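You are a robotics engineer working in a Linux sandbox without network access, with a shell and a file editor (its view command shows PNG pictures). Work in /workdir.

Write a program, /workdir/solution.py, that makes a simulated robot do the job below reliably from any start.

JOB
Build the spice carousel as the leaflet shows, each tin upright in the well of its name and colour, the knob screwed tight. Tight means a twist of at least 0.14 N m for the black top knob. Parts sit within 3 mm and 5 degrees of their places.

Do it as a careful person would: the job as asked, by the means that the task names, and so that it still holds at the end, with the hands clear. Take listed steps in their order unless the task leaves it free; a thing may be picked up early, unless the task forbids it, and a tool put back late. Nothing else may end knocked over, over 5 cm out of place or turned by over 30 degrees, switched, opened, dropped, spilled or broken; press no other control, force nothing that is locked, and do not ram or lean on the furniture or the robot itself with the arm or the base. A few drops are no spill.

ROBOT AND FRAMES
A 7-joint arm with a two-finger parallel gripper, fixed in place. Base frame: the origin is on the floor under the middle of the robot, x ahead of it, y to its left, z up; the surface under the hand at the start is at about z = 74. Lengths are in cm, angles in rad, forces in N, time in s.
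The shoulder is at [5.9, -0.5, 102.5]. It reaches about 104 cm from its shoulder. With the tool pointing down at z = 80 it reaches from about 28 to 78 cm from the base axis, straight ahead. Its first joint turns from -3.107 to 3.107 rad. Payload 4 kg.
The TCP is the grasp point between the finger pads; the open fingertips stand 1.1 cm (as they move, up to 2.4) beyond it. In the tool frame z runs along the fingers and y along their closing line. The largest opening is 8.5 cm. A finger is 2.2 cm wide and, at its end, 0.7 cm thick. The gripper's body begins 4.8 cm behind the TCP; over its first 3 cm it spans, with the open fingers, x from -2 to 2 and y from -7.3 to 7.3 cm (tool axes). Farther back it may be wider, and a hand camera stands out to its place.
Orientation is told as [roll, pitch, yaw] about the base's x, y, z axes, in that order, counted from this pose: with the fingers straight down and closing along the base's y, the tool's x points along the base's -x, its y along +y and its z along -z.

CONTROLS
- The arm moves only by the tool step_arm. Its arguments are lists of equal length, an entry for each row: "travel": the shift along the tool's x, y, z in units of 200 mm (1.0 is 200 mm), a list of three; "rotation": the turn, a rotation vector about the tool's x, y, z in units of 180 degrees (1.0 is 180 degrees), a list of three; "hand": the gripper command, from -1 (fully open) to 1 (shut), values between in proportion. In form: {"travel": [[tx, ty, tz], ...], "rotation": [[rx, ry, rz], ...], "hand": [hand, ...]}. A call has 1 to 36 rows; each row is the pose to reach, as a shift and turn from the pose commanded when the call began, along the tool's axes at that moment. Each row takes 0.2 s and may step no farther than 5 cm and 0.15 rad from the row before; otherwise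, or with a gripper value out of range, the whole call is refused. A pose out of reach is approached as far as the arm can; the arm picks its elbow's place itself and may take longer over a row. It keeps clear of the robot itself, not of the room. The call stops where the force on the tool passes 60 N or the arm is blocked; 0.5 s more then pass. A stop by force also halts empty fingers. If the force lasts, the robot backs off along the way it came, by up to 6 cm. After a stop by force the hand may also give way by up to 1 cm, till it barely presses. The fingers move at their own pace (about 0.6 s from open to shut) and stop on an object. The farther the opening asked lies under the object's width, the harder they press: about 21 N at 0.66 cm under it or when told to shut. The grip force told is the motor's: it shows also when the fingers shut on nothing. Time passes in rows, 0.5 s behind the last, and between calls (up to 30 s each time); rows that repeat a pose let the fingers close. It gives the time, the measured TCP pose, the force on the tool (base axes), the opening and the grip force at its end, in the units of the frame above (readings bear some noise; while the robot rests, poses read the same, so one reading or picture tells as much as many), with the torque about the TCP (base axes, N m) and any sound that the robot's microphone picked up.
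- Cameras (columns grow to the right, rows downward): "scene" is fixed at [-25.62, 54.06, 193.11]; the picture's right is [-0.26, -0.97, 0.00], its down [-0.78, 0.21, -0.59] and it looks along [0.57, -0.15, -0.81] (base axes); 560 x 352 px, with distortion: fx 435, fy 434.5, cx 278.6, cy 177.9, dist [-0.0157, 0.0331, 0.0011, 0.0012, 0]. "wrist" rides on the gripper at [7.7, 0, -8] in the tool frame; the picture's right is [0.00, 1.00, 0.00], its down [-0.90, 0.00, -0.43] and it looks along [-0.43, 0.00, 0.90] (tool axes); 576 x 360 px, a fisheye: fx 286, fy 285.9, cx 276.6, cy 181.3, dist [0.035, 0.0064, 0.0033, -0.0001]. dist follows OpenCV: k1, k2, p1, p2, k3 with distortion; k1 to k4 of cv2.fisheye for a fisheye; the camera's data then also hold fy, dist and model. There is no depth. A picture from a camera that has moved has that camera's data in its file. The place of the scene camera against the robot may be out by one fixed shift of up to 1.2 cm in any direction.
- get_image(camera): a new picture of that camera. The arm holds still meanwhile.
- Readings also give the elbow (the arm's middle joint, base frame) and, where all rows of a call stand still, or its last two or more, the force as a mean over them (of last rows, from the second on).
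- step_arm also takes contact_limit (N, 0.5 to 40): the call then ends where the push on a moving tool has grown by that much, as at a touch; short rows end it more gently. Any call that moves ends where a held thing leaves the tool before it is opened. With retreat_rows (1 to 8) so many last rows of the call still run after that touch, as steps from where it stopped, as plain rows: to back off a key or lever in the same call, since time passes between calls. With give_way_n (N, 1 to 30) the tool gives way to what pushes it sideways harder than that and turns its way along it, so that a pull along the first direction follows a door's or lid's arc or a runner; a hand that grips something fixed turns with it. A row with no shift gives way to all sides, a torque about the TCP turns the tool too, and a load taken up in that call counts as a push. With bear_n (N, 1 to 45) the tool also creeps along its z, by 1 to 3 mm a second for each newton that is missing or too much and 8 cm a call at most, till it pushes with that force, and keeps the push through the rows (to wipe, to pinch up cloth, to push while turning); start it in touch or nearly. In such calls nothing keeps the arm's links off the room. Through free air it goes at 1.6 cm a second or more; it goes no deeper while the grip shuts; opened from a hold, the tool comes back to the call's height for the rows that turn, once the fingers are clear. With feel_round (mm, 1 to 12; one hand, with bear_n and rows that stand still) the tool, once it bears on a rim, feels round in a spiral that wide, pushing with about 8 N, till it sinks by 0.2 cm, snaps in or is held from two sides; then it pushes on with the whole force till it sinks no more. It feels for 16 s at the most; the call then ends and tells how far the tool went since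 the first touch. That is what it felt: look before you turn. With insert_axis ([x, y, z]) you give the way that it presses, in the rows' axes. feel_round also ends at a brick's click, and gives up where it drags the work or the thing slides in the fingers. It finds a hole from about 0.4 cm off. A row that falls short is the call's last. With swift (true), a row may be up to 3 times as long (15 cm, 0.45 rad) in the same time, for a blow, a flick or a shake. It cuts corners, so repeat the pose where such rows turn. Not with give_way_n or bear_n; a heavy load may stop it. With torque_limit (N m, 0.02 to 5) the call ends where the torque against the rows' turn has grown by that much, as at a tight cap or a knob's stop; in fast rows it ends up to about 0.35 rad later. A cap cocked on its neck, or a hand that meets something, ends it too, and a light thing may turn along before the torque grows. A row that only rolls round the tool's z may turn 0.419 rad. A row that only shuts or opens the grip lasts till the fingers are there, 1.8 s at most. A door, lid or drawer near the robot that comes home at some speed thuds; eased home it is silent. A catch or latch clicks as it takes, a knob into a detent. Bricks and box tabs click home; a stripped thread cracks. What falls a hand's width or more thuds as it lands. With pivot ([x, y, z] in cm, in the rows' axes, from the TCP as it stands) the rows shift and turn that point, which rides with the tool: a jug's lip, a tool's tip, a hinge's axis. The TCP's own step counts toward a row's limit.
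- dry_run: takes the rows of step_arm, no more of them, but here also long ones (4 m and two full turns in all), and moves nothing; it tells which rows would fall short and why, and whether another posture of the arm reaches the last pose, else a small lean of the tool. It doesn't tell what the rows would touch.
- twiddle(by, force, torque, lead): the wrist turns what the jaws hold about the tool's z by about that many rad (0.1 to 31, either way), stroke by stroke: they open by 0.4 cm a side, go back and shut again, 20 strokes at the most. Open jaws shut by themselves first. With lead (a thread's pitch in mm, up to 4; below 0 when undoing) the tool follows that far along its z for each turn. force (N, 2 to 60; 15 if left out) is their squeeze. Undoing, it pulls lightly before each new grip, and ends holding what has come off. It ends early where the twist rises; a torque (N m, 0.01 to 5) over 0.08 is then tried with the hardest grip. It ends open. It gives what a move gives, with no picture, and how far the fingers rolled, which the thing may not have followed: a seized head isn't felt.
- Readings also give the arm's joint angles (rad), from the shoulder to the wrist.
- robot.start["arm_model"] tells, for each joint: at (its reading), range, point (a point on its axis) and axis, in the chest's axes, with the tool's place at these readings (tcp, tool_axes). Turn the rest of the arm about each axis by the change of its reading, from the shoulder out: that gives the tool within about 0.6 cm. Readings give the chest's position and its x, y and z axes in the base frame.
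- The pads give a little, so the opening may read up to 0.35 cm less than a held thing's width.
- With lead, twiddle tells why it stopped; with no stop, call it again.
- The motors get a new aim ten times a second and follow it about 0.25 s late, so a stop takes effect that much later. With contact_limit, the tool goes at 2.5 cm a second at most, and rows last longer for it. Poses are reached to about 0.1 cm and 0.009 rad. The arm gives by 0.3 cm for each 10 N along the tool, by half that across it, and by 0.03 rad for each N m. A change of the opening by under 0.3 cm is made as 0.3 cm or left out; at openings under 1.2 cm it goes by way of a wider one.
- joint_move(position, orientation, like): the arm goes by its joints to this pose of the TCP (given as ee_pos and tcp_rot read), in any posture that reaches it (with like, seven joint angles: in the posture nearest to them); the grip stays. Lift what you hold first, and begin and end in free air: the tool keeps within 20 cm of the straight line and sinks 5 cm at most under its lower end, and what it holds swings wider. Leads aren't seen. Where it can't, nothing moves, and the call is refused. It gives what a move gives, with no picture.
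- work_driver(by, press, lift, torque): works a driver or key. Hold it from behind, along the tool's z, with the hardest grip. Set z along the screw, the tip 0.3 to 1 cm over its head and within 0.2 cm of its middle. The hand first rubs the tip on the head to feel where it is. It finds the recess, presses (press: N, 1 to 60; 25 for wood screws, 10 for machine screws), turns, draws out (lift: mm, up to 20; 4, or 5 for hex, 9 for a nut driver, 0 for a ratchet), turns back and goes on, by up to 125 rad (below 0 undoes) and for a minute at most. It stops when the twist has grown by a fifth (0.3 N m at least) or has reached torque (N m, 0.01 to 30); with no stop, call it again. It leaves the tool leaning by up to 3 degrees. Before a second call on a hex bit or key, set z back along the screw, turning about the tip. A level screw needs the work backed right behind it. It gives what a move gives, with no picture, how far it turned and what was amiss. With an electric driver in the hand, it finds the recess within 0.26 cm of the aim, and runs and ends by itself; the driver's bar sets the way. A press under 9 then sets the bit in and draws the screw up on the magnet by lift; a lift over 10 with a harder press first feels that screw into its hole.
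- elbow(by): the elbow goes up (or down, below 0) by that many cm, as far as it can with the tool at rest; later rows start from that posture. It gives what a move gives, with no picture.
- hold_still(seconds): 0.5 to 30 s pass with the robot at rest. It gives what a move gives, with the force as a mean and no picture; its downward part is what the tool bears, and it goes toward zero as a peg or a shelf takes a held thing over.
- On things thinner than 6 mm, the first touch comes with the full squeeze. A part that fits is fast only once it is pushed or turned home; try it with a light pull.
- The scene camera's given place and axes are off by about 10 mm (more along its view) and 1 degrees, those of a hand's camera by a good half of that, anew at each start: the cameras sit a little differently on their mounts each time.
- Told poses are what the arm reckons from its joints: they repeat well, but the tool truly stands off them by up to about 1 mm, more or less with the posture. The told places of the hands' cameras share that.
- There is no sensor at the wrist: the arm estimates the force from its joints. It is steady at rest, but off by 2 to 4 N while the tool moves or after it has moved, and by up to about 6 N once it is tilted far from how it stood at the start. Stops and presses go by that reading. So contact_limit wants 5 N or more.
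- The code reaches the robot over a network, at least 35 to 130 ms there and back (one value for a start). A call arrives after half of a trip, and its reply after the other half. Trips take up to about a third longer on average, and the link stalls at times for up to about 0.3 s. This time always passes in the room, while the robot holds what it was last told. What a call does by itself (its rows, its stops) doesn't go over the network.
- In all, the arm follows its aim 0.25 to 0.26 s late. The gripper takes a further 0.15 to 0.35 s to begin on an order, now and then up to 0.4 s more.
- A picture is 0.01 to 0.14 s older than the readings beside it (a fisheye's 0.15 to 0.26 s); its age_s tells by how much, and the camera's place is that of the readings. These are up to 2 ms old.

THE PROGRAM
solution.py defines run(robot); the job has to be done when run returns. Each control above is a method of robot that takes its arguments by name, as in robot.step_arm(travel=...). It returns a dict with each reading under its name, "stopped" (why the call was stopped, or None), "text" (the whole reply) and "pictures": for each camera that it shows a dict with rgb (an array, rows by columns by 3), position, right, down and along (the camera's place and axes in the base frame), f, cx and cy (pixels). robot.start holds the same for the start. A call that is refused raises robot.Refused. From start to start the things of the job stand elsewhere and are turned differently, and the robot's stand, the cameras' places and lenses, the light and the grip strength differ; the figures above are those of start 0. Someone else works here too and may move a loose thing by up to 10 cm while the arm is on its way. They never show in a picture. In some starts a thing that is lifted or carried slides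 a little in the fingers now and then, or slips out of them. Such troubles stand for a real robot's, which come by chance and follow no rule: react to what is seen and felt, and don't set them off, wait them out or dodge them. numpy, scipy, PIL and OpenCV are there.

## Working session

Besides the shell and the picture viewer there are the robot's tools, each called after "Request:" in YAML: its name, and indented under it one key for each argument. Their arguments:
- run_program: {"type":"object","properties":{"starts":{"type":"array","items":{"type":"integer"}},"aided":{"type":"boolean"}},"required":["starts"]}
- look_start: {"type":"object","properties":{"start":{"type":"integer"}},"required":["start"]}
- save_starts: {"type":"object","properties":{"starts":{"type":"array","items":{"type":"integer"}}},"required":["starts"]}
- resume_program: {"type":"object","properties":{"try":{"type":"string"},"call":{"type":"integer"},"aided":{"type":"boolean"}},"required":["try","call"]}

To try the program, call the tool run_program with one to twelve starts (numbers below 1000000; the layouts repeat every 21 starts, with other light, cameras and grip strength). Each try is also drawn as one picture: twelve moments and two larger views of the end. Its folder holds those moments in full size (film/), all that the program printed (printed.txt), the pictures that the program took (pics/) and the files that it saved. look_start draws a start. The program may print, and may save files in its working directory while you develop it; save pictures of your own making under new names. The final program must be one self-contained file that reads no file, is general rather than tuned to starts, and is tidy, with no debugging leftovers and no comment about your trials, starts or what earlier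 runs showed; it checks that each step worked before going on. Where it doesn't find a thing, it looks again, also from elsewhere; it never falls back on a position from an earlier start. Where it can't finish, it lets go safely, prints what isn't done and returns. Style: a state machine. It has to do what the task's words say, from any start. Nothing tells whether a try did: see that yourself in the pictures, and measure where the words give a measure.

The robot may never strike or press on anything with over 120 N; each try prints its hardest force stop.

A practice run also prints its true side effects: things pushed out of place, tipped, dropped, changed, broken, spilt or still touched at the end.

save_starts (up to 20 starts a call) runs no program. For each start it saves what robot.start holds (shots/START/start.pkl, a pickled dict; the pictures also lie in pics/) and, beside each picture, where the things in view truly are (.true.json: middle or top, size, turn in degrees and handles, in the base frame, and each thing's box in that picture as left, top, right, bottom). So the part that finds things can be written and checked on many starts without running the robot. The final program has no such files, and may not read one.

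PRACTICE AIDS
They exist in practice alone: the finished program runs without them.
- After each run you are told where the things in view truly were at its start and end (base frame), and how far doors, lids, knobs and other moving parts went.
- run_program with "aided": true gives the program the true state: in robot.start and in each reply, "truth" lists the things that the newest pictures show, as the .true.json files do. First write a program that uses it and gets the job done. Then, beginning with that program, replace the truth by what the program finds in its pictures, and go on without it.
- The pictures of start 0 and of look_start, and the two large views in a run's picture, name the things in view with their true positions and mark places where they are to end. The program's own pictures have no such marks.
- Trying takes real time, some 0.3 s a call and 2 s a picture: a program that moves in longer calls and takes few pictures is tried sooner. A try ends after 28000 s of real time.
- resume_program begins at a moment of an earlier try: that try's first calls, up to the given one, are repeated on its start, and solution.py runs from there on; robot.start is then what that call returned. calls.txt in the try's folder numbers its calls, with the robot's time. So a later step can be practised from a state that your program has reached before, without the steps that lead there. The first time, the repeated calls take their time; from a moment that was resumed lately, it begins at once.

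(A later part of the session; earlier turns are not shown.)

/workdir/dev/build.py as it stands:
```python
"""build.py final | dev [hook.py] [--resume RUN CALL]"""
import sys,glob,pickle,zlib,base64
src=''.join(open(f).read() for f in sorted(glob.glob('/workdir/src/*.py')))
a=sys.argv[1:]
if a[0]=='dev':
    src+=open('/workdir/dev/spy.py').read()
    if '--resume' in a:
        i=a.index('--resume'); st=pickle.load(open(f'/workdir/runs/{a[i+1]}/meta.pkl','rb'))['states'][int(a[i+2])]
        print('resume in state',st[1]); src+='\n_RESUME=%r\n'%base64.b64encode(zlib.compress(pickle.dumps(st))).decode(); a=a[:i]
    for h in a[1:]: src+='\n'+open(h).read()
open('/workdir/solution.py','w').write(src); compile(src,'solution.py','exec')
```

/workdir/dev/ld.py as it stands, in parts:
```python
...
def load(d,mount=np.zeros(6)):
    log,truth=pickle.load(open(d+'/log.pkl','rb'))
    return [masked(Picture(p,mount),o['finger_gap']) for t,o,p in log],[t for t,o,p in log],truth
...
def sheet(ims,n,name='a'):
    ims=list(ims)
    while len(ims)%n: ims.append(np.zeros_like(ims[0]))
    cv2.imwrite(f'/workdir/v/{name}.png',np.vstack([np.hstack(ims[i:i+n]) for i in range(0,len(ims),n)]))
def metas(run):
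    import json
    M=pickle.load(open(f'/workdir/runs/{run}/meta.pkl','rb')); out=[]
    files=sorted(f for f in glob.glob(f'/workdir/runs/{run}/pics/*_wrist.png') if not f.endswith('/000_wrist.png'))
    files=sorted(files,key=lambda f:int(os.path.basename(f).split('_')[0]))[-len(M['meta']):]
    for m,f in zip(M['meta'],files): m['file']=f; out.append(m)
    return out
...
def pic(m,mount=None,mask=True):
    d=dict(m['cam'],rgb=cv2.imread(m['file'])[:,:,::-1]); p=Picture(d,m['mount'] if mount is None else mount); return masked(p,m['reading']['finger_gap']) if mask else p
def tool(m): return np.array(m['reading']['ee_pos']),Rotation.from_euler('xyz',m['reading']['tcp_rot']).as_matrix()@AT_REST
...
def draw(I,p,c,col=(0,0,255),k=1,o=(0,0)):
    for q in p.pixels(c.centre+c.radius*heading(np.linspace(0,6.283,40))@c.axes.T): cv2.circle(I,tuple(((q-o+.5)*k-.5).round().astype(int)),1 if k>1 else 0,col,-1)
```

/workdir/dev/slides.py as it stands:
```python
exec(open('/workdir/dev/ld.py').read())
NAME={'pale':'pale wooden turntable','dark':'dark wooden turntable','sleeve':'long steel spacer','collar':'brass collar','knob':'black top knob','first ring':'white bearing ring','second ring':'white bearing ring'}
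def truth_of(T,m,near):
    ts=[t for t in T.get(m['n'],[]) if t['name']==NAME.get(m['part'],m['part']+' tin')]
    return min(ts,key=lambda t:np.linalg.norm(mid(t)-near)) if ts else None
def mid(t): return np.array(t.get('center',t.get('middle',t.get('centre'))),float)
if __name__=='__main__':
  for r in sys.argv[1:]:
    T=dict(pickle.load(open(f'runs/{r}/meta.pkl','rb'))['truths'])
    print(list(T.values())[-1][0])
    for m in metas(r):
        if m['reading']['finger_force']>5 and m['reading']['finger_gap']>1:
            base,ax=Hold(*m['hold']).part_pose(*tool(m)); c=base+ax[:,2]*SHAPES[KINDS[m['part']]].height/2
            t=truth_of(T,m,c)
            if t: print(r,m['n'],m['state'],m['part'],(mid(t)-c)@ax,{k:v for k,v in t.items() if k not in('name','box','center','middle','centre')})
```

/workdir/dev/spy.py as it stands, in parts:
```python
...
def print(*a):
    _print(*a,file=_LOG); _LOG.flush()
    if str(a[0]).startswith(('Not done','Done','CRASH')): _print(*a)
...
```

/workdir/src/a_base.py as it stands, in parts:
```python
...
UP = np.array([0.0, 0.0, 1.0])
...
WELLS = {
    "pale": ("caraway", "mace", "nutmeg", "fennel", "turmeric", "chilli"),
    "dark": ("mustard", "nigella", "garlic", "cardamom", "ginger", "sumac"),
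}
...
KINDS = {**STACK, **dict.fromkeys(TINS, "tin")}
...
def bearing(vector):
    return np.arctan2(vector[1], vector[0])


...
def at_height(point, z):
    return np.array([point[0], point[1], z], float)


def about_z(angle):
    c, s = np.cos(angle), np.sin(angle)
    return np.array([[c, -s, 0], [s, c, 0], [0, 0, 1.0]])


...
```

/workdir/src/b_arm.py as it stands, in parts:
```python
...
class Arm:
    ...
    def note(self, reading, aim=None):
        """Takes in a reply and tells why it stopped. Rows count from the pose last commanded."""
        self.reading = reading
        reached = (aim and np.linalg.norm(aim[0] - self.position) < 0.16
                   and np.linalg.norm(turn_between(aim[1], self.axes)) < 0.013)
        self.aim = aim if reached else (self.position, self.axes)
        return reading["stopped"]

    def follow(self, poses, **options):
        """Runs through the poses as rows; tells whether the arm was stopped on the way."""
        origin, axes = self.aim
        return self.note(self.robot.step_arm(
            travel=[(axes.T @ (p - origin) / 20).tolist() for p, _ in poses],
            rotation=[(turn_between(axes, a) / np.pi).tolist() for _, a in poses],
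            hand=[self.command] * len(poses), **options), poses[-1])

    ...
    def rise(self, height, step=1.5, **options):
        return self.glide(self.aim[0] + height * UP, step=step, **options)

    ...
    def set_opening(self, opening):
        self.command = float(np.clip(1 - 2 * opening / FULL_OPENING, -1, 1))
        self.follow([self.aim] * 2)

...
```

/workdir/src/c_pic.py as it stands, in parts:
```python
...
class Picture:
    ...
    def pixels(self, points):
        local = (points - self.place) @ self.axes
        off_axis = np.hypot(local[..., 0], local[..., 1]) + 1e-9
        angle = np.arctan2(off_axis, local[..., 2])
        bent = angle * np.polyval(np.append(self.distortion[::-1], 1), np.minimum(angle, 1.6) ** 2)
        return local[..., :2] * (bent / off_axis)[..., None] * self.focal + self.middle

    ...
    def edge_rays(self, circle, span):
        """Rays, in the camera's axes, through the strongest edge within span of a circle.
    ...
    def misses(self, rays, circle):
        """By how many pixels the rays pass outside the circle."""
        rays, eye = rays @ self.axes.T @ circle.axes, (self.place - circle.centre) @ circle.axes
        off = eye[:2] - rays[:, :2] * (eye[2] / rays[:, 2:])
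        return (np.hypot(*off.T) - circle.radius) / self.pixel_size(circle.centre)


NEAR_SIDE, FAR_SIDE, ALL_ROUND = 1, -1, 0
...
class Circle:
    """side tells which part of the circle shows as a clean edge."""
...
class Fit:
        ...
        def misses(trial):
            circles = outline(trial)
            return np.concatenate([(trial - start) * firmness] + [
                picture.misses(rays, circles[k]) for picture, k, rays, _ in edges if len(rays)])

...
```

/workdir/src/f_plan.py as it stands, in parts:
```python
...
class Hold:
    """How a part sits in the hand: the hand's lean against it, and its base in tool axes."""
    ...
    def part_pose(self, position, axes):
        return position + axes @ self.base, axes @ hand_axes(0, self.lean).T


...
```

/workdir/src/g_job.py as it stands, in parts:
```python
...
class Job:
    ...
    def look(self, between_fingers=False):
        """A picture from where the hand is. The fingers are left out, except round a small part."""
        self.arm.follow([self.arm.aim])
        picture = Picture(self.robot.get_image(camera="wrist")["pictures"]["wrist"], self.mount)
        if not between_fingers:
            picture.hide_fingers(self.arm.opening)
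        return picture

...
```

View /workdir/v/a.png

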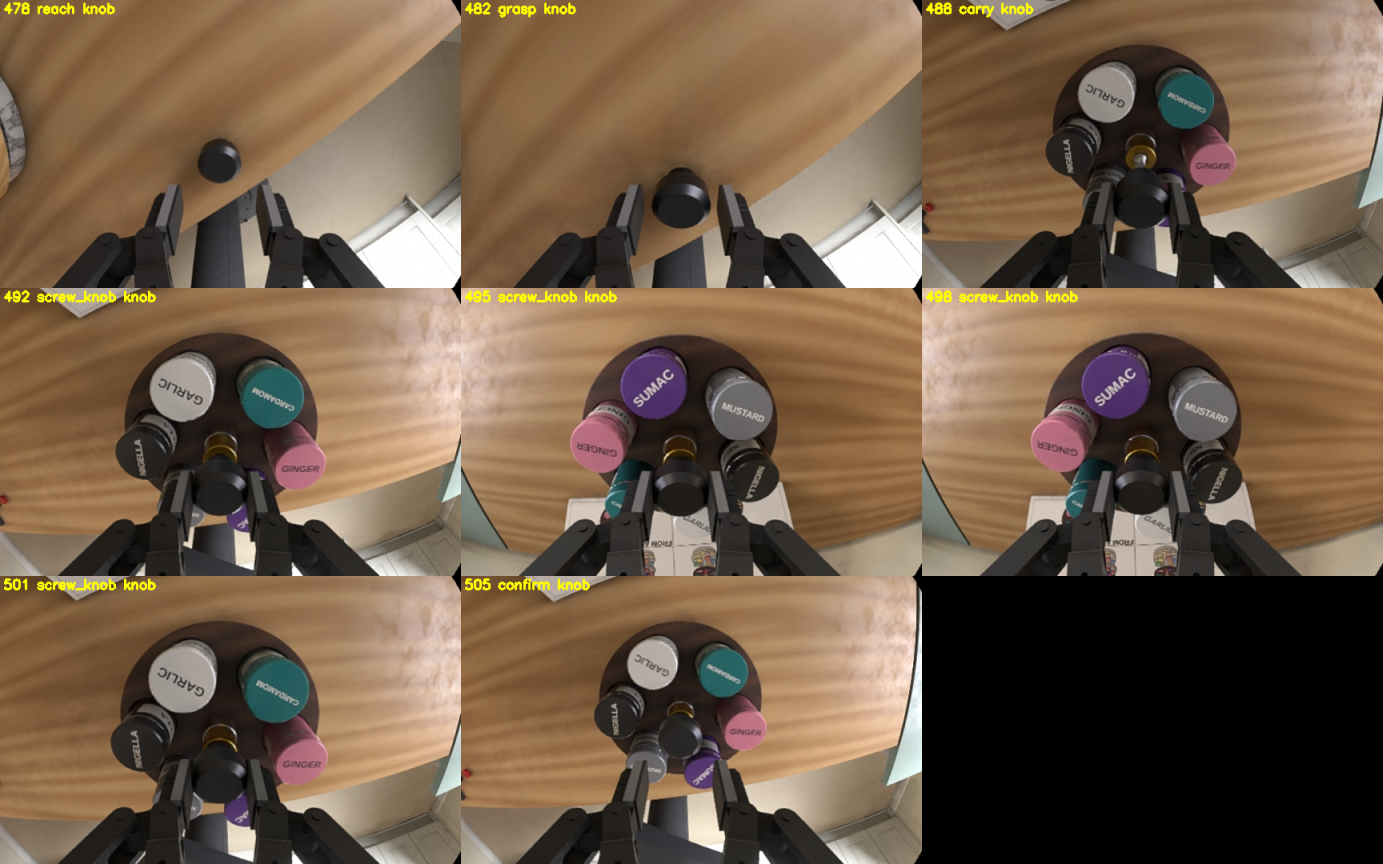

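```bash
cd /workdir && cat > /tmp/k.py <<'E'
exec(open('/workdir/dev/ld.py').read())
ims=[]
for run,ns in (('017_start4',(478,482,488,505)),('017_start3',(485,489,496))):
    ms=[m for m in metas(run) if m['part']=='knob']
    print([(m['n'],m['state']) for m in ms])
    for m in ms:
        if run=='017_start4' and m['n'] not in ns: continue
        p=pic(m,mask=False)
        if m['state']=='carry': base,ax=Hold(*m['hold']).part_pose(*tool(m))
        else: base=m['place']
        c=p.pixels(base+[0,0,2.0]).astype(int); o=c-48; k=4
        I=cv2.imread(m['file'])[o[1]:o[1]+96,o[0]:o[0]+96]
        I=(255*(I/255.)**0.55).astype('u1')
        I=cv2.resize(I,None,fx=k,fy=k,interpolation=cv2.INTER_CUBIC)
        ims.append(I)
sheet(ims,4)
E
python3 /tmp/k.py
```

```text
[(478, 'reach'), (482, 'grasp'), (488, 'carry'), (492, 'screw_knob'), (495, 'screw_knob'), (498, 'screw_knob'), (501, 'screw_knob'), (505, 'confirm')]
[(468, 'reach'), (472, 'grasp'), (477, 'carry'), (485, 'reach'), (489, 'grasp'), (496, 'carry')]
```

View /workdir/v/a.png

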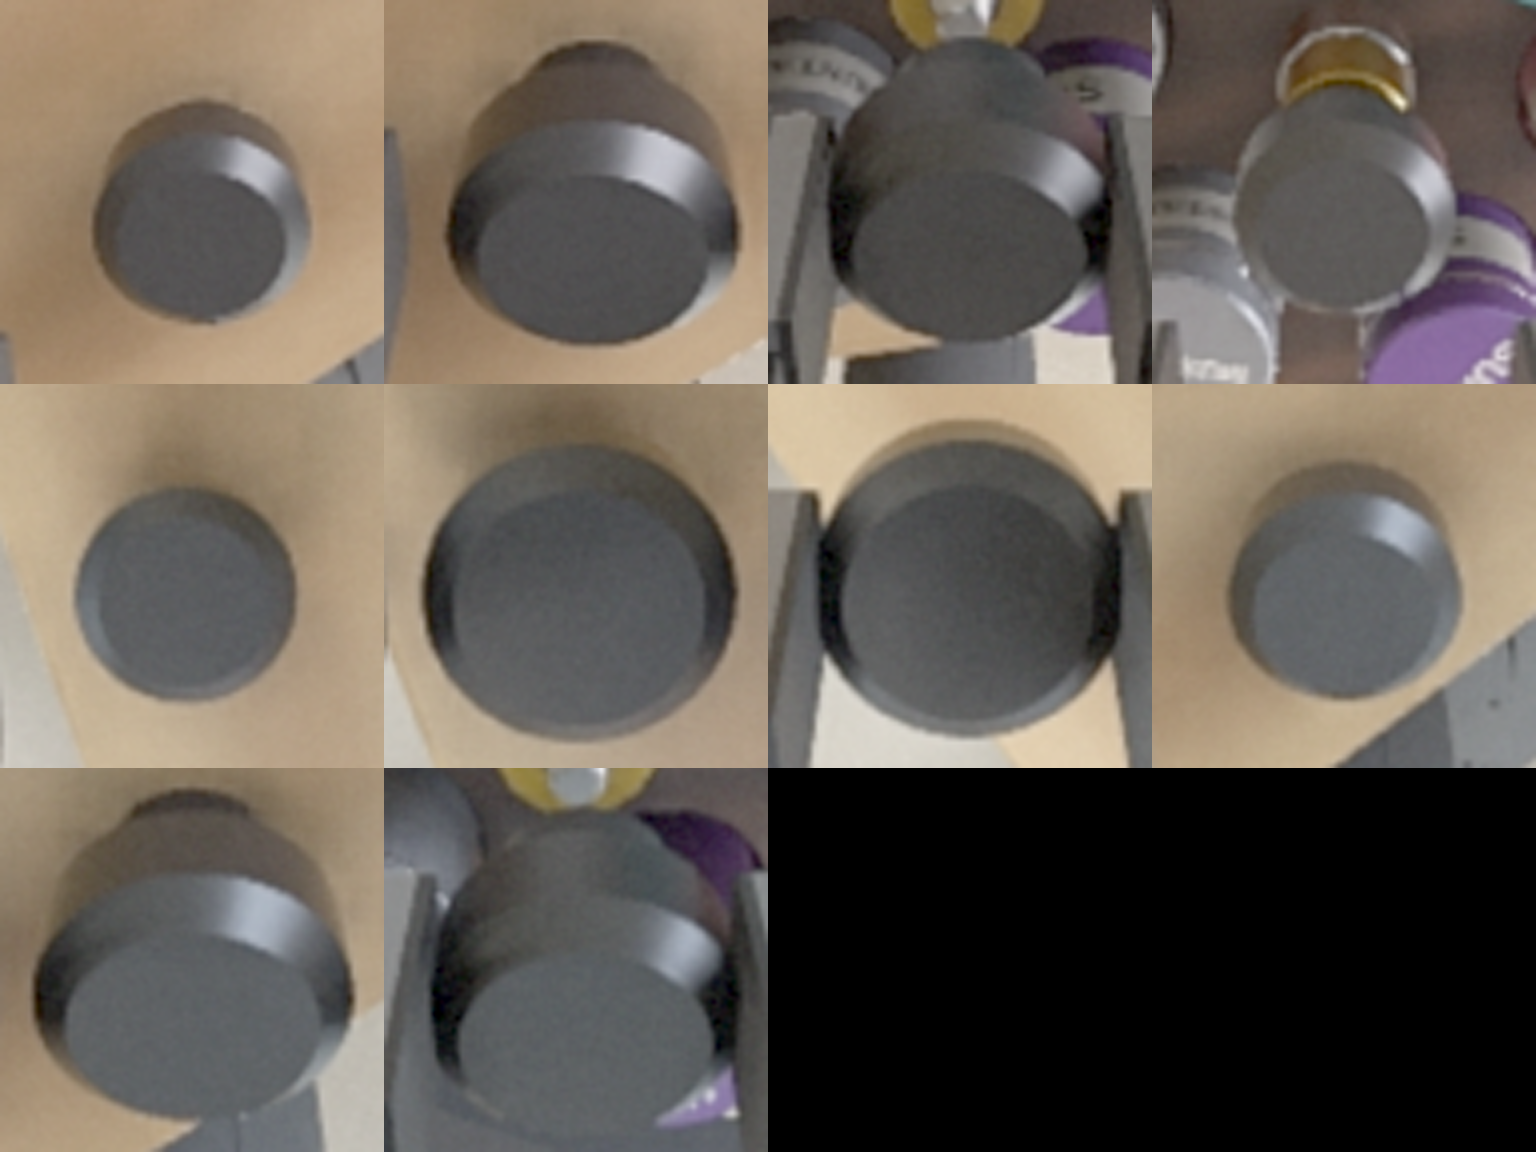

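```bash
cd /workdir && cat > /tmp/k2.py <<'E'
exec(open('/workdir/dev/ld.py').read())
G=[]
for run,ns in (('017_start4',(478,482)),('017_start3',(468,472)),('017_start3',(485,489))):
    ms=[m for m in metas(run) if m['n'] in ns]
    G.append((ms,[pic(m,mask=False) for m in ms],ms[-1]['place'].copy()))
def circ(v,b): return [Circle(b+v[1]*UP,v[0],ALL_ROUND),Circle(b+v[3]*UP,v[2],ALL_ROUND),Circle(b+v[4]*UP,v[2],NEAR_SIDE)]
v=np.array([1.3,3.2,1.7,2.75,1.5]+[x for g in G for x in g[2][:2]])
for span in (.2,.15,.1,.1):
    E=[(k,i,p,p.edge_rays(c,span)[0]) for k,g in enumerate(G) for p in g[1] for i,c in enumerate(circ(v,at_height(v[5+2*k:],74)))]
    def f(t): return np.concatenate([p.misses(r,circ(t,at_height(t[5+2*k:],74))[i]) for k,i,p,r in E if len(r)])
    o=least_squares(f,v,loss='cauchy',f_scale=.6); v=o.x; print(v,np.median(abs(o.fun)),len(o.fun))
ims=[]
for k,(ms,ps,_) in enumerate(G):
  for m,p in zip(ms,ps):
    base=at_height(v[5+2*k:],74)
    c=p.pixels(base+[0,0,2.0]).astype(int); o=c-48; K=4
    I=cv2.imread(m['file'])[o[1]:o[1]+96,o[0]:o[0]+96]
    I=(255*(I/255.)**0.55).astype('u1'); I=cv2.resize(I,None,fx=K,fy=K,interpolation=cv2.INTER_CUBIC)
    for c,col in zip(circ(v,base)+[Circle(base,1.0,0)],[(0,0,255),(0,255,0),(255,0,0),(0,255,255)]): draw(I,p,c,col,K,o)
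    ims.append(I)
sheet(ims,3)
E
python3 /tmp/k2.py
```

```text
[ 1.3   3.23  1.68  2.78  1.59 57.28  3.85 37.08  6.85 43.34  1.4 ] 0.3305997082016787 535
[ 1.29  3.2   1.68  2.77  1.57 57.26  3.84 37.09  6.85 43.33  1.4 ] 0.28083582105625393 506
[ 1.29  3.2   1.68  2.77  1.57 57.26  3.84 37.08  6.85 43.33  1.4 ] 0.2570899877371461 507
[ 1.29  3.2   1.68  2.77  1.58 57.27  3.84 37.08  6.85 43.33  1.4 ] 0.25188230936717554 507
```

View /workdir/v/a.png

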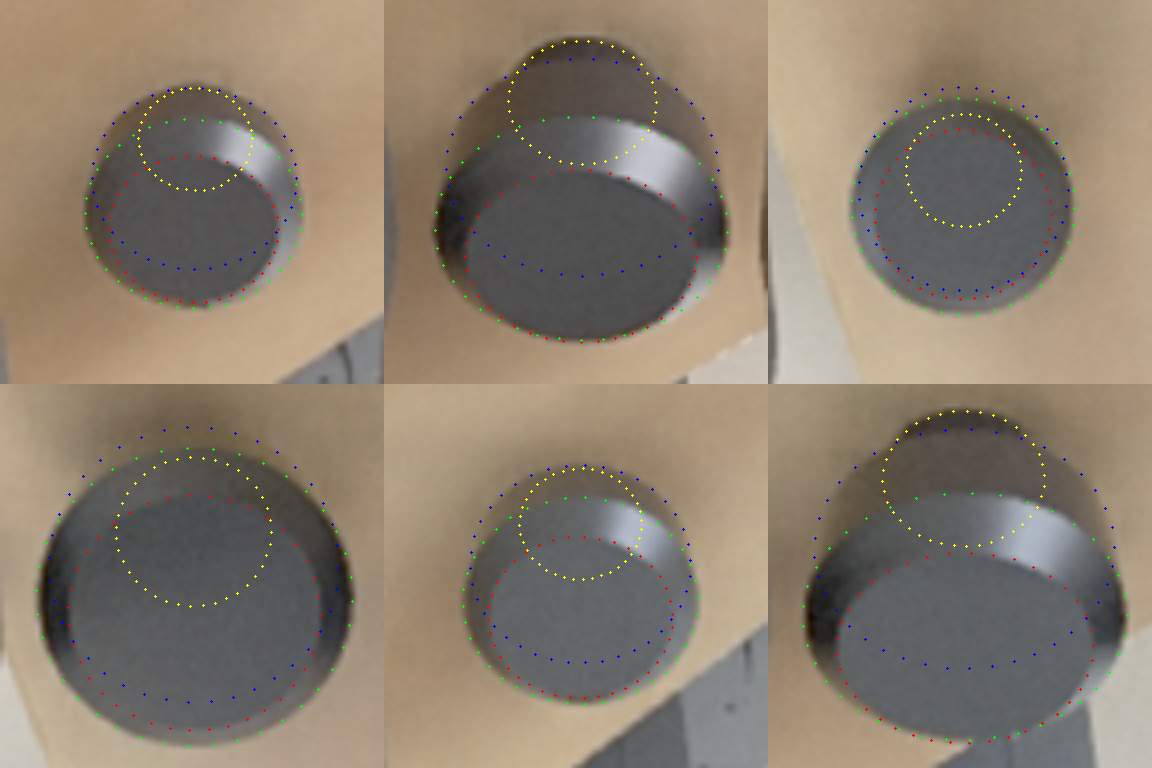

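```bash
cd /workdir && grep -n -A14 "carry after.*fennel" runs/017_start3/log.txt | cut -c1-330; grep -A12 "carry after.*fennel" runs/016_start3/log.txt | cut -c1-330; grep -E "carousel|hold |seated|confirm [a-z]+ \[" runs/017_start3/log.txt | paste - - - - | cut -c1-200
```

```text
155:== carry after #166 ('fennel', 0, '') 284s
156-   #167 joint_move  t308 [43.68 13.67 96.67] F [ 2.4  1.2 -1.7] gap 4.0 
157-   #168 joint_move  t310 [43.72 13.69 90.87] F [0.9 0.7 0.4] gap 4.0 
158-   #170 picture
159-  hold fennel [-0.04  0.04] 21 49
160-  carousel [ 0.04 -0.22 -0.  ] 124 202
161-== seat_tin after #171 ('fennel', 0, '') 291s
162-   #172 step_arm {'contact_limit': 7} t315 [43.73 13.46 85.76] F [1.3 1.3 0.6] gap 4.0 
163-   #173 step_arm {'contact_limit': 6} t317 [43.79 13.54 84.46] F [ 1.8  1.5 -1. ] gap 4.0 stopped in row 7: TOUCH
164-  seated 0.72
165-   #174 step_arm {'bear_n': 10, 'feel_round': 4} t334 [44.29 13.74 83.29] F [-0.9  1.4  9.4] gap 3.92 mean force: [1.37, 1.38, 7.4] | the tool went since the first touch: [0.53, 0.21, -0.44]
166-  felt -0.45
167-== confirm after #176 ('fennel', 0, '') 327s
168-   #178 picture
169-  confirm fennel [ 0.54  0.17 -0.  ] 39 49
  hold first ring [-0.09 -0.31] 42 81	  carousel [0. 0. 0.] 0 0	  seated first ring -0.28	  hold pale [-0.04  0.05] 129 235
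  carousel [0. 0. 0.] 0 0	  seated pale -0.01	  confirm pale [ 0.14 -0.08 -0.01] 118 158	  hold caraway [-0.04  0.  ] 29 49
  carousel [-0.   -0.47 -0.1 ] 131 186	  seated -0.08	  confirm caraway [ 0.06  0.01 -0.  ] 41 49	  hold mace [-0.09 -0.03] 34 49
  carousel [-0.04 -0.3  -0.01] 143 196	  seated -0.05	  confirm mace [ 0.   -0.01  0.  ] 44 49	  hold nutmeg [-0.04 -0.06] 39 48
  carousel [-0.01 -0.15  0.  ] 124 191	  seated 0.02	  confirm nutmeg [0.08 0.08 0.  ] 37 49	  hold fennel [-0.04  0.04] 21 49
  carousel [ 0.04 -0.22 -0.  ] 124 202	  seated 0.72	  confirm fennel [ 0.54  0.17 -0.  ] 39 49	  hold turmeric [-0.04  0.01] 29 49
  carousel [-0.08 -0.06  0.06] 69 141	  seated 0.08	  confirm turmeric [ 0.01  0.03 -0.  ] 43 49	  hold chilli [0.02 0.04] 20 48
  carousel [ 0.08 -0.03  0.01] 54 67	  seated 0.08	  confirm chilli [ 0.05 -0.08  0.  ] 39 49	  hold sleeve [-0.07  0.02] 43 76
  carousel [ 0.12 -0.04  0.01] 84 103	  seated sleeve -0.03	  confirm sleeve [ 0.05 -0.03  0.  ] 48 79	  hold second ring [-0.06 -0.26] 55 83
  carousel [ 0.06 -0.02  0.  ] 75 101	  seated second ring -0.2	  hold dark [-0.06  0.01] 112 307	  carousel [0. 0. 0.] 0 0
  seated dark 0.09	  confirm dark [-0.04 -0.06 -0.08] 203 381	  hold mustard [-0.05 -0.02] 34 47	  carousel [-0.03 -0.07 -0.03] 199 379
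  seated 0.03	  confirm mustard [-0.03  0.03  0.  ] 39 48	  hold nigella [-0.06 -0.06] 33 47	  carousel [ 0.07 -0.07 -0.  ] 124 194
  seated 0.05	  confirm nigella [-0.07  0.11 -0.  ] 31 47	  hold garlic [-0.05  0.08] 32 50	  carousel [-0.01 -0.01 -0.02] 69 98
  seated 0.09	  confirm garlic [-0.01  0.09  0.  ] 42 51	  hold cardamom [-0.04 -0.04] 34 47	  carousel [-0.17  0.01 -0.  ] 114 179
  seated 0.11	  confirm cardamom [-0.01  0.21 -0.  ] 40 47	  hold ginger [-0.06 -0.01] 33 49	  carousel [ 0.09 -0.06 -0.  ] 88 141
  seated 0.12	  confirm ginger [ 0.02 -0.08 -0.  ] 38 49	  hold sumac [-0.01 -0.05] 35 47	  carousel [-0.08  0.08 -0.06] 74 95
  seated 1.24	  confirm sumac [-0.09  0.16 -0.  ] 42 48	  hold collar [-0.03  0.1 ] 42 73	  carousel [ 0.06  0.04 -0.02] 77 116
  seated collar 0.07	  confirm collar [-0.01 -0.01  0.  ] 54 75	  hold knob [-0.09 -0.08] 28 44	  hold knob [-0.03  0.01] 12 42
```

```bash
cd /workdir && cat > /tmp/t.py <<'E'
exec(open('/workdir/dev/slides.py').read().split("if __name__")[0])
for r in ('017_start3','017_start4'):
  T=dict(pickle.load(open(f'runs/{r}/meta.pkl','rb'))['truths'])
  for m in metas(r):
    if m['state']=='carry' and KINDS[m['part']]=='tin':
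        base,ax=Hold(*m['hold']).part_pose(*tool(m)); c=base+ax[:,2]*2.75
        t=truth_of(T,m,c); tt={x['name']:x for x in T.get(m['n'],[])}
        tb='pale' if m['part'] in WELLS['pale'] else 'dark'
        w=tt.get(NAME[tb]); f=tt.get('carousel foot')
        print(r,m['n'],m['part'],round(np.degrees(m['hold'][0])),'tin true-est',t and (mid(t)-c),t and t.get('tilt'),'table true-est',w and mid(w)[:2]-m['foot'][:2],w and (w.get('yaw'),round(np.degrees(m['parts'][tb][1]),1),w.get('tilt')),'foot',f and mid(f)[:2], 'yaw',round(np.degrees(bearing(ax[:,0]))))
E
python3 /tmp/t.py
```

```text
017_start3 102 caraway 0 tin true-est [ 0.02 -0.08  0.01] 0 table true-est [ 0.02 -0.33] (-115.0, np.float64(100.5), 0) foot [43.3 19.4] yaw 65
017_start3 124 mace 0 tin true-est [ 0.07 -0.04  0.04] 0 table true-est [ 0.02 -0.29] (-116.0, np.float64(94.7), 0) foot [43.3 19.4] yaw -1
017_start3 148 nutmeg 0 tin true-est [-0.    0.01  0.04] 0 table true-est [ 0.03 -0.2 ] (-116.0, np.float64(94.1), 1) foot [43.3 19.4] yaw -60
017_start3 170 fennel 0 tin true-est [-0.04 -0.12  0.04] 0 table true-est [ 0.04 -0.05] (-116.0, np.float64(94.2), 1) foot [43.3 19.4] yaw 58
017_start3 207 turmeric 0 tin true-est [ 0.02 -0.03 -0.05] 0 table true-est [0.03 0.01] (-111.0, np.float64(94.1), 0) foot [43.3 19.4] yaw 4
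017_start3 231 chilli 0 tin true-est [ 0.06 -0.07 -0.06] 0 table true-est [0.05 0.03] (-112.0, np.float64(97.6), 0) foot [43.3 19.4] yaw 101
017_start3 318 mustard 0 tin true-est [ 0.04 -0.08 -0.02] 1 table true-est [0.07 0.06] (-40.0, np.float64(172.0), 0) foot [43.3 19.4] yaw 33
017_start3 341 nigella 0 tin true-est [0.05 0.   0.  ] 0 table true-est [0.08 0.08] (-40.0, np.float64(170.1), 1) foot [43.3 19.4] yaw 72
017_start3 362 garlic 20 tin true-est [-0.08 -0.1  -0.01] 0 table true-est [-0.04  0.1 ] (-41.0, np.float64(170.0), 2) foot [43.3 19.4] yaw 30
017_start3 386 cardamom 0 tin true-est [ 0.05 -0.04 -0.01] 0 table true-est [-0.04  0.1 ] (-41.0, np.float64(169.0), 2) foot [43.3 19.4] yaw -44
017_start3 407 ginger 0 tin true-est [-0.01 -0.03 -0.03] 0 table true-est [0.01 0.1 ] (-41.0, np.float64(168.8), 1) foot [43.3 19.4] yaw 72
017_start3 430 sumac 0 tin true-est [-0.   -0.03  0.01] 0 table true-est [-0.02  0.11] (-41.0, np.float64(168.7), 0) foot [43.3 19.4] yaw -21
017_start4 103 caraway 0 tin true-est [ 0.03  0.07 -0.03] 0 table true-est [0.03 0.01] (-95.0, np.float64(115.4), 0) foot [58.2 33.3] yaw 75
017_start4 125 mace 0 tin true-est [ 0.12 -0.03 -0.03] 0 table true-est [0.01 0.05] (-96.0, np.float64(115.5), 0) foot [58.2 33.3] yaw 19
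017_start4 147 nutmeg 0 tin true-est [ 0.01  0.02 -0.08] 0 table true-est [0.04 0.07] (-96.0, np.float64(114.5), 1) foot [58.2 33.3] yaw 142
017_start4 168 fennel 10 tin true-est [ 0.04 -0.02 -0.01] 0 table true-est [0.02 0.06] (-96.0, np.float64(114.1), 1) foot [58.2 33.3] yaw 64
017_start4 191 turmeric 0 tin true-est [ 0.12  0.03 -0.01] 0 table true-est [0.02 0.07] (-96.0, np.float64(113.9), 0) foot [58.2 33.3] yaw 23
017_start4 215 chilli 20 tin true-est [ 0.01 -0.02 -0.01] 0 table true-est [0.05 0.09] (-95.0, np.float64(114.5), 0) foot [58.2 33.3] yaw 66
017_start4 331 mustard 0 tin true-est [0.07 0.1  0.01] 1 table true-est [-0.01  0.18] (-36.0, np.float64(174.6), 0) foot [58.2 33.3] yaw 36
017_start4 355 nigella 10 tin true-est [0.06 0.06 0.  ] 0 table true-est [0.   0.19] (-33.0, np.float64(175.4), 1) foot [58.2 33.3] yaw 75
017_start4 376 garlic 10 tin true-est [ 0.07  0.04 -0.06] 0 table true-est [-0.12  0.17] (-34.0, np.float64(177.4), 2) foot [58.2 33.3] yaw 19
017_start4 398 cardamom 10 tin true-est [ 0.07 -0.03 -0.02] 0 table true-est [0.02 0.2 ] (-34.0, np.float64(177.0), 2) foot [58.2 33.3] yaw -38
017_start4 419 ginger 0 tin true-est [0.09 0.1  0.01] 0 table true-est [0.06 0.16] (-34.0, np.float64(176.4), 1) foot [58.2 33.3] yaw 80
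017_start4 442 sumac 0 tin true-est [ 0.11 -0.09  0.01] 0 table true-est [0.02 0.17] (-33.0, np.float64(175.7), 0) foot [58.2 33.3] yaw -15
```

```bash
cd /workdir && cat > /tmp/hook_knob.py <<'E'
def _hook(j,state):
    a=j.arm; r=j.robot
    a.set_opening(0)
    def twist(): 
        o=r.hold_still(seconds=.5); return np.array(o['moment']),o['force']
    print('rest',*twist(),a.opening)
    def turn(by,**k):
        p,ax=a.aim
        return a.follow([(p,ax@about_z(by*s)) for s in (.25,.5,.75,1,1)],**k)
    for i in range(8):
        turn(0.012); m,f=twist(); print('cw',i,np.round(a.reading['tcp_rot'],3),np.round(m,3).tolist(),f)
        if abs(m[2])>0.26: break
    for i in range(14):
        turn(-0.03); m,f=twist(); print('ccw',i,np.round(a.reading['tcp_rot'],3),np.round(m,3).tolist(),f)
    j.look()
    for k in range(2):
        a.note(r.twiddle(by=6,force=20,torque=0.2,lead=1.5)); print(a.reading['text'][-500:]); print({k:v for k,v in a.reading.items() if k not in('text','pictures','truth')})
        j.look()
    a.set_opening(0)
    print('rest',*twist(),a.opening)
    p,ax=a.aim
    print(a.follow([(p,ax@about_z(0.02*s)) for s in range(1,21)],torque_limit=0.16),a.reading['tcp_rot'],a.reading['moment'],twist())
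    a.set_opening(5); a.rise(5); j.look()
    return None
_HOOK=_hook
E
python3 dev/build.py dev /tmp/hook_knob.py --resume 017_start4 489
```

```text
resume in state screw_knob
```

Request:
resume_program:
  try: "017_start4"
  call: 501
  aided: true

```text
start 4: the program ran to its end; ended at 1050 s after 59 calls; force stops 0; side effects: none; picture: runs/018_start4/film.png
truly, at the start (base frame, cm): carousel foot middle [58.2, 33.3, 84.3], turned 48.0 degrees; chilli tin middle [85.8, -9.0, 76.7], turned -18.0 degrees; turmeric tin middle [27.7, 55.8, 76.7], turned -92.0 degrees; fennel tin middle [76.8, -8.0, 76.7], turned -151.0 degrees; nutmeg tin middle [20.9, 59.7, 76.7], turned -159.0 degrees; mace tin middle [19.7, 40.6, 76.7], turned -164.0 degrees; caraway tin middle [74.6, -16.0, 76.7], turned -94.0 degrees; pale wooden turntable middle [43.8, 48.1, 75.8], turned -45.0 degrees; white bearing ring middle [44.4, 28.3, 74.5], turned 92.0 degrees; sumac tin middle [30.3, 37.1, 76.7], turned -115.0 degrees; ginger tin middle [71.1, -2.3, 76.7], turned -142.0 degrees; cardamom tin middle [22.5, 47.5, 76.7], turned -154.0 degrees; garlic tin middle [62.9, -7.5, 76.7], turned 66.0 degrees; nigella tin middle [81.0, 8.1, 76.7], turned -39.0 degrees; mustard tin middle [9.9, 58.2, 76.7], turned 164.0 degrees; dark wooden turntable middle [72.1, 19.8, 75.8], turned -45.0 degrees
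truly, at the end (base frame, cm): carousel foot middle [58.3, 33.3, 84.3], turned 48.0 degrees; turmeric tin middle [55.1, 28.4, 80.8], turned -138.0 degrees; fennel tin middle [60.8, 27.9, 80.8], turned -80.0 degrees; nutmeg tin middle [64.1, 32.7, 80.8], turned -114.0 degrees; pale wooden turntable middle [58.3, 33.2, 79.3], turned -94.0 degrees; sumac tin middle [55.2, 28.3, 91.2], turned 174.0 degrees; ginger tin middle [61.0, 28.1, 91.2], turned -60.0 degrees; cardamom tin middle [64.0, 33.0, 91.2], turned 98.0 degrees; garlic tin middle [61.3, 38.2, 91.2], turned 94.0 degrees; nigella tin middle [55.6, 38.4, 91.2], turned 31.0 degrees; mustard tin middle [52.6, 33.4, 91.2], turned 114.0 degrees; dark wooden turntable middle [58.3, 33.2, 89.7], turned -32.0 degrees; brass collar middle [58.3, 33.3, 92.5], turned -94.0 degrees; black top knob middle [58.3, 33.3, 95.3], turned 31.0 degrees; carousel leaflet middle [79.6, 51.8, 87.3], turned -42.0 degrees
Done in 126 s, 548 calls, fitted 18
```

```bash
cd /workdir && grep -v "^   #.*hold_still" runs/018_start4/log.txt | cut -c1-700
```

```text
== screw_knob after #490 ('knob', 0, '') 2s
rest [-0.2  -0.08  0.08] [0.1, 2.0, -1.7] 3.35
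cw 0 [-0.02 -0.01 -2.09] [-0.13, 0.09, 0.2] [0.2, 1.6, -1.7]
cw 1 [-0.02 -0.01 -2.1 ] [-0.34, 0.3, 0.26] [1.8, 2.6, 0.4]
cw 2 [-0.02 -0.01 -2.11] [-0.21, 0.3, 0.19] [1.9, 0.8, -0.9]
cw 3 [-0.02 -0.01 -2.12] [-0.36, 0.13, 0.18] [1.3, 1.4, -1.0]
cw 4 [-0.02 -0.01 -2.13] [-0.31, 0.17, 0.12] [1.5, 1.1, 0.0]
cw 5 [-0.02 -0.01 -2.14] [-0.37, 0.29, 0.29] [2.5, 1.3, 0.1]
ccw 0 [-0.02 -0.01 -2.13] [-0.32, 0.16, -0.18] [0.9, 1.5, 0.8]
ccw 1 [-0.02 -0.   -2.1 ] [-0.25, 0.43, -0.1] [2.8, 1.5, -1.1]
ccw 2 [-0.02 -0.   -2.08] [-0.32, 0.27, -0.17] [2.1, 2.0, 0.2]
ccw 3 [-0.02 -0.   -2.04] [-0.24, 0.16, -0.36] [1.1, 1.5, -0.4]
ccw 4 [-0.02 -0.   -2.01] [-0.35, 0.19, -0.29] [1.0, 1.8, -0.5]
ccw 5 [-0.02 -0.   -1.98] [-0.25, 0.0, -0.33] [-0.1, 2.2, 2.4]
ccw 6 [-0.02 -0.   -1.95] [-0.21, 0.36, -0.22] [1.7, 1.9, 2.0]
ccw 7 [-0.02  0.   -1.92] [-0.25, 0.17, -0.24] [0.6, 2.0, 0.8]
ccw 8 [-0.02  0.   -1.89] [-0.24, 0.28, -0.13] [0.3, 2.2, -0.8]
ccw 9 [-0.02  0.   -1.86] [-0.27, 0.02, -0.19] [0.3, 1.4, -0.8]
ccw 10 [-0.02  0.   -1.83] [-0.1, 0.04, -0.08] [0.4, 0.5, -1.5]
ccw 11 [-0.02  0.   -1.79] [-0.15, 0.03, -0.2] [0.2, 1.3, -1.4]
ccw 12 [-0.02  0.   -1.76] [-0.15, 0.5, -0.15] [2.8, 0.5, -0.9]
ccw 13 [-0.02 -0.   -1.74] [-0.42, 0.35, -0.19] [2.2, 2.0, 0.8]
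   #534 picture
   #535 twiddle {'by': 6, 'force': 20, 'torque': 0.2, 'lead': 1.5} t1027 [58.27 33.28 97.97] F [ 3.2  0.9 -0.4] gap 5.01 mean force: [3.08, 0.85, -0.33] | fingers rolled: 0.192 | strokes: 2 | stopped: the twist at the wrist rose to the torque asked for
clock: 1026.7
ee_pos: [58.27, 33.28, 97.97]
tcp_rot: [-0.019, -0.004, -1.958]
force: [3.2, 0.9, -0.4]
mean force: [3.08, 0.85, -0.33]
moment: [-0.18, 0.54, -0.07]
finger_gap: 5.01
finger_force: 0.0
joint angles: [0.473, 0.843, -0.237, 0.799, 0.162, 1.525, 0.539]
elbow: [34.11, 13.78, 130.61]
chest position: [-0.0, -0.01, 102.48]
chest axes: [[1.0, 0.0, 0.0], [0.0, 1.0, 0.0], [0.0, 0.0, 1.0]]
fingers rolled: 0.192
strokes: 2
stopped: the twist at the wrist rose to the torque asked for
{'stopped': 'the twist at the wrist rose to the torque asked for', 'clock': 1026.7, 'ee_pos': [58.27, 33.28, 97.97], 'tcp_rot': [-0.019, -0.004, -1.958], 'force': [3.2, 0.9, -0.4], 'mean force': [3.08, 0.85, -0.33], 'moment': [-0.18, 0.54, -0.07], 'finger_gap': 5.01, 'finger_force': 0.0, 'joint angles': [0.473, 0.843, -0.237, 0.799, 0.162, 1.525, 0.539], 'elbow': [34.11, 13.78, 130.61], 'chest position': [-0.0, -0.01, 102.48], 'chest axes': [[1.0, 0.0, 0.0], [0.0, 1.0, 0.0], [0.0, 0.0, 1.0]], 'fingers rolled': 0.192, 'strokes': 2}
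   #537 picture
   #538 twiddle {'by': 6, 'force': 20, 'torque': 0.2, 'lead': 1.5} t1040 [58.27 33.27 97.98] F [ 2.1  0.4 -0.9] gap 5.01 mean force: [2.03, 0.4, -0.91] | fingers rolled: 0.035 | strokes: 2 | stopped: the twist at the wrist rose to the torque asked for
clock: 1040.2
ee_pos: [58.27, 33.27, 97.98]
tcp_rot: [-0.019, -0.004, -2.014]
force: [2.1, 0.4, -0.9]
mean force: [2.03, 0.4, -0.91]
moment: [-0.17, 0.39, -0.19]
finger_gap: 5.01
finger_force: 0.0
joint angles: [0.476, 0.841, -0.227, 0.799, 0.154, 1.525, 0.489]
elbow: [34.11, 13.78, 130.61]
chest position: [-0.0, -0.01, 102.48]
chest axes: [[1.0, 0.0, 0.0], [0.0, 1.0, 0.0], [0.0, 0.0, 1.0]]
fingers rolled: 0.035
strokes: 2
stopped: the twist at the wrist rose to the torque asked for
{'stopped': 'the twist at the wrist rose to the torque asked for', 'clock': 1040.2, 'ee_pos': [58.27, 33.27, 97.98], 'tcp_rot': [-0.019, -0.004, -2.014], 'force': [2.1, 0.4, -0.9], 'mean force': [2.03, 0.4, -0.91], 'moment': [-0.17, 0.39, -0.19], 'finger_gap': 5.01, 'finger_force': 0.0, 'joint angles': [0.476, 0.841, -0.227, 0.799, 0.154, 1.525, 0.489], 'elbow': [34.11, 13.78, 130.61], 'chest position': [-0.0, -0.01, 102.48], 'chest axes': [[1.0, 0.0, 0.0], [0.0, 1.0, 0.0], [0.0, 0.0, 1.0]], 'fingers rolled': 0.035, 'strokes': 2}
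   #540 picture
rest [-0.18  0.39 -0.19] [2.2, 0.4, -0.9] 3.31
   #543 step_arm {'torque_limit': 0.16} t1045 [58.27 33.27 97.99] F [ 2.5  1.9 -0.8] gap 3.31 stopped in row 2: the torque grew by the amount asked; the commanded pose is now the measured one
stopped in row 2: the torque grew by the amount asked; the commanded pose is now the measured one [-0.021, -0.003, -2.025] [-0.32, 0.35, -0.26] (array([-0.33,  0.36, -0.21]), [2.6, 2.0, -0.7])
   #548 picture
Done in 126 s, 548 calls, fitted 18
```

```bash
cd /workdir && cat > /tmp/hook_knob.py <<'E'
def _hook(j,state):
    a=j.arm; r=j.robot
    def tr():
        o=r.get_image(camera='wrist')
        print('   truth',[(t['name'],{k:v for k,v in t.items() if k not in('name','box','size')}) for t in o['truth'] if 'knob' in t['name'] or 'foot' in t['name']],len(o['truth']))
    def turn(by,**k):
        p,ax=a.aim
        return a.follow([(p,ax@about_z(by*s)) for s in (.25,.5,.75,1,1)],**k)
    tr()
    for s in (1,1,1,1,-1,-1,-1,-1):
        turn(.03*s); print('free',s,r.hold_still(seconds=.5)['moment'])
    for t in (0.2,0.2,0.25,0.3,0.4,0.5,0.7,1.0):
        a.note(r.twiddle(by=3,force=20,torque=t,lead=1.5)); tr()
    a.set_opening(5); a.rise(5); j.look()
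    return None
_HOOK=_hook
E
python3 dev/build.py dev /tmp/hook_knob.py --resume 017_start4 489
```

```text
resume in state screw_knob
```

Request:
resume_program:
  try: "017_start4"
  call: 501
  aided: true

```text
start 4: the program ran to its end; ended at 1090 s after 38 calls; force stops 0; side effects: none; picture: runs/019_start4/film.png
truly, at the start (base frame, cm): carousel foot middle [58.2, 33.3, 84.3], turned 48.0 degrees; chilli tin middle [85.8, -9.0, 76.7], turned -18.0 degrees; turmeric tin middle [27.7, 55.8, 76.7], turned -92.0 degrees; fennel tin middle [76.8, -8.0, 76.7], turned -151.0 degrees; nutmeg tin middle [20.9, 59.7, 76.7], turned -159.0 degrees; mace tin middle [19.7, 40.6, 76.7], turned -164.0 degrees; caraway tin middle [74.6, -16.0, 76.7], turned -94.0 degrees; pale wooden turntable middle [43.8, 48.1, 75.8], turned -45.0 degrees; white bearing ring middle [44.4, 28.3, 74.5], turned 92.0 degrees; sumac tin middle [30.3, 37.1, 76.7], turned -115.0 degrees; ginger tin middle [71.1, -2.3, 76.7], turned -142.0 degrees; cardamom tin middle [22.5, 47.5, 76.7], turned -154.0 degrees; garlic tin middle [62.9, -7.5, 76.7], turned 66.0 degrees; nigella tin middle [81.0, 8.1, 76.7], turned -39.0 degrees; mustard tin middle [9.9, 58.2, 76.7], turned 164.0 degrees; dark wooden turntable middle [72.1, 19.8, 75.8], turned -45.0 degrees
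truly, at the end (base frame, cm): carousel foot middle [58.5, 33.6, 84.3], turned 33.0 degrees; turmeric tin middle [54.4, 29.4, 80.8], turned -149.0 degrees; fennel tin middle [60.0, 27.8, 80.8], turned -91.0 degrees; nutmeg tin middle [64.2, 31.9, 80.8], turned -125.0 degrees; pale wooden turntable middle [58.5, 33.5, 79.3], turned -106.0 degrees; sumac tin middle [54.6, 29.3, 91.2], turned 163.0 degrees; ginger tin middle [60.2, 28.0, 91.2], turned -72.0 degrees; cardamom tin middle [64.1, 32.2, 91.2], turned 87.0 degrees; garlic tin middle [62.5, 37.8, 91.2], turned 83.0 degrees; nigella tin middle [56.9, 39.2, 91.2], turned 20.0 degrees; mustard tin middle [53.0, 34.8, 91.2], turned 103.0 degrees; dark wooden turntable middle [58.5, 33.6, 89.7], turned -43.0 degrees; brass collar middle [58.5, 33.6, 92.5], turned -105.0 degrees; black top knob middle [58.5, 33.6, 95.3], turned 13.0 degrees; carousel leaflet middle [79.6, 51.8, 87.3], turned -42.0 degrees
Done in 150 s, 527 calls, fitted 18
```

```bash
cd /workdir && grep -v "^   #.*hold_still\|picture" runs/019_start4/log.txt | cut -c1-400
```

```text
== screw_knob after #490 ('knob', 0, '') 2s
   truth [('carousel foot', {'centre': [58.3, 33.3, 84.3], 'yaw': 48.0, 'tilt': 0, 'foot_top_z': [74.0, 94.6]}), ('black top knob', {'centre': [58.3, 33.3, 95.3], 'yaw': 32.0, 'tilt': 0, 'foot_top_z': [93.7, 96.9]})] 15
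free 1 [-0.19, 0.11, 0.35]
free 1 [-0.23, 0.15, 0.13]
free 1 [-0.25, 0.09, 0.69]
free 1 [-0.09, 0.07, 0.79]
free -1 [-0.16, 0.08, 0.03]
free -1 [-0.15, 0.33, -0.26]
free -1 [-0.28, 0.26, -0.1]
free -1 [-0.2, -0.06, -0.05]
   #508 twiddle {'by': 3, 'force': 20, 'torque': 0.2, 'lead': 1.5} t993 [58.26 33.26 97.96] F [-0.1  0.7 -1.3] gap 5.04 mean force: [-0.03, 0.73, -1.26] | fingers rolled: 0.017 | strokes: 2 | stopped: the twist at the wrist rose to the torque asked for
   truth [('carousel foot', {'centre': [58.3, 33.3, 84.3], 'yaw': 48.0, 'tilt': 0, 'foot_top_z': [74.0, 94.6]}), ('black top knob', {'centre': [58.3, 33.3, 95.3], 'yaw': 31.0, 'tilt': 0, 'foot_top_z': [93.7, 96.9]})] 15
   #510 twiddle {'by': 3, 'force': 20, 'torque': 0.2, 'lead': 1.5} t1005 [58.27 33.28 97.97] F [2.7 2.1 0.3] gap 4.97 mean force: [3.04, 1.94, 0.4] | fingers rolled: 0.017 | strokes: 2 | stopped: the twist at the wrist rose to the torque asked for
   truth [('carousel foot', {'centre': [58.3, 33.3, 84.3], 'yaw': 48.0, 'tilt': 0, 'foot_top_z': [74.0, 94.6]}), ('black top knob', {'centre': [58.3, 33.3, 95.3], 'yaw': 30.0, 'tilt': 0, 'foot_top_z': [93.7, 96.9]})] 15
   #512 twiddle {'by': 3, 'force': 20, 'torque': 0.25, 'lead': 1.5} t1017 [58.29 33.32 97.99] F [ 1.3  0.7 -1.5] gap 5.04 mean force: [1.44, 0.8, -1.55] | fingers rolled: 0.035 | strokes: 2 | stopped: the twist at the wrist rose to the torque asked for
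   truth [('carousel foot', {'centre': [58.3, 33.3, 84.3], 'yaw': 48.0, 'tilt': 0, 'foot_top_z': [74.0, 94.6]}), ('black top knob', {'centre': [58.3, 33.3, 95.3], 'yaw': 29.0, 'tilt': 0, 'foot_top_z': [93.7, 96.9]})] 15
   #514 twiddle {'by': 3, 'force': 20, 'torque': 0.3, 'lead': 1.5} t1029 [58.27 33.29 98.06] F [1.6 0.6 0. ] gap 5.01 mean force: [1.61, 0.61, 0.05] | fingers rolled: 0.035 | strokes: 2 | stopped: the twist at the wrist rose to the torque asked for
   truth [('carousel foot', {'centre': [58.3, 33.3, 84.3], 'yaw': 48.0, 'tilt': 0, 'foot_top_z': [74.0, 94.6]}), ('black top knob', {'centre': [58.3, 33.3, 95.3], 'yaw': 30.0, 'tilt': 0, 'foot_top_z': [93.7, 96.9]})] 15
   #516 twiddle {'by': 3, 'force': 20, 'torque': 0.4, 'lead': 1.5} t1042 [58.31 33.3  98.07] F [ 0.4  0.9 -1. ] gap 4.91 mean force: [0.32, 0.94, -1.07] | fingers rolled: 0.035 | strokes: 2 | stopped: the twist at the wrist rose to the torque asked for
   truth [('carousel foot', {'centre': [58.3, 33.3, 84.3], 'yaw': 48.0, 'tilt': 0, 'foot_top_z': [74.0, 94.6]}), ('black top knob', {'centre': [58.3, 33.3, 95.3], 'yaw': 30.0, 'tilt': 0, 'foot_top_z': [93.7, 96.9]})] 15
   #518 twiddle {'by': 3, 'force': 20, 'torque': 0.5, 'lead': 1.5} t1054 [58.33 33.29 98.09] F [ 1.6  0.8 -1.6] gap 4.97 mean force: [1.56, 0.84, -1.61] | fingers rolled: 0.035 | strokes: 2 | stopped: the twist at the wrist rose to the torque asked for
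   truth [('carousel foot', {'centre': [58.3, 33.3, 84.3], 'yaw': 48.0, 'tilt': 0, 'foot_top_z': [74.0, 94.6]}), ('black top knob', {'centre': [58.3, 33.3, 95.3], 'yaw': 30.0, 'tilt': 0, 'foot_top_z': [93.7, 96.9]})] 15
   #520 twiddle {'by': 3, 'force': 20, 'torque': 0.7, 'lead': 1.5} t1066 [58.35 33.27 98.1 ] F [1.  1.2 0.5] gap 5.04 mean force: [1.17, 1.41, 0.37] | fingers rolled: 0.175 | strokes: 2 | stopped: the twist at the wrist rose to the torque asked for
   truth [('carousel foot', {'centre': [58.3, 33.3, 84.3], 'yaw': 48.0, 'tilt': 0, 'foot_top_z': [74.0, 94.6]}), ('black top knob', {'centre': [58.3, 33.3, 95.3], 'yaw': 32.0, 'tilt': 0, 'foot_top_z': [93.7, 96.9]})] 15
   #522 twiddle {'by': 3, 'force': 20, 'torque': 1.0, 'lead': 1.5} t1087 [58.52 33.57 98.06] F [0.8 0.4 0.8] gap 5.04 mean force: [0.06, 0.81, 0.72] | fingers rolled: 3.002 | strokes: 3
   truth [('carousel foot', {'centre': [58.5, 33.6, 84.3], 'yaw': 33.0, 'tilt': 0, 'foot_top_z': [74.0, 94.6]}), ('black top knob', {'centre': [58.5, 33.6, 95.3], 'yaw': 13.0, 'tilt': 0, 'foot_top_z': [93.7, 96.9]})] 15
Done in 150 s, 527 calls, fitted 18
```

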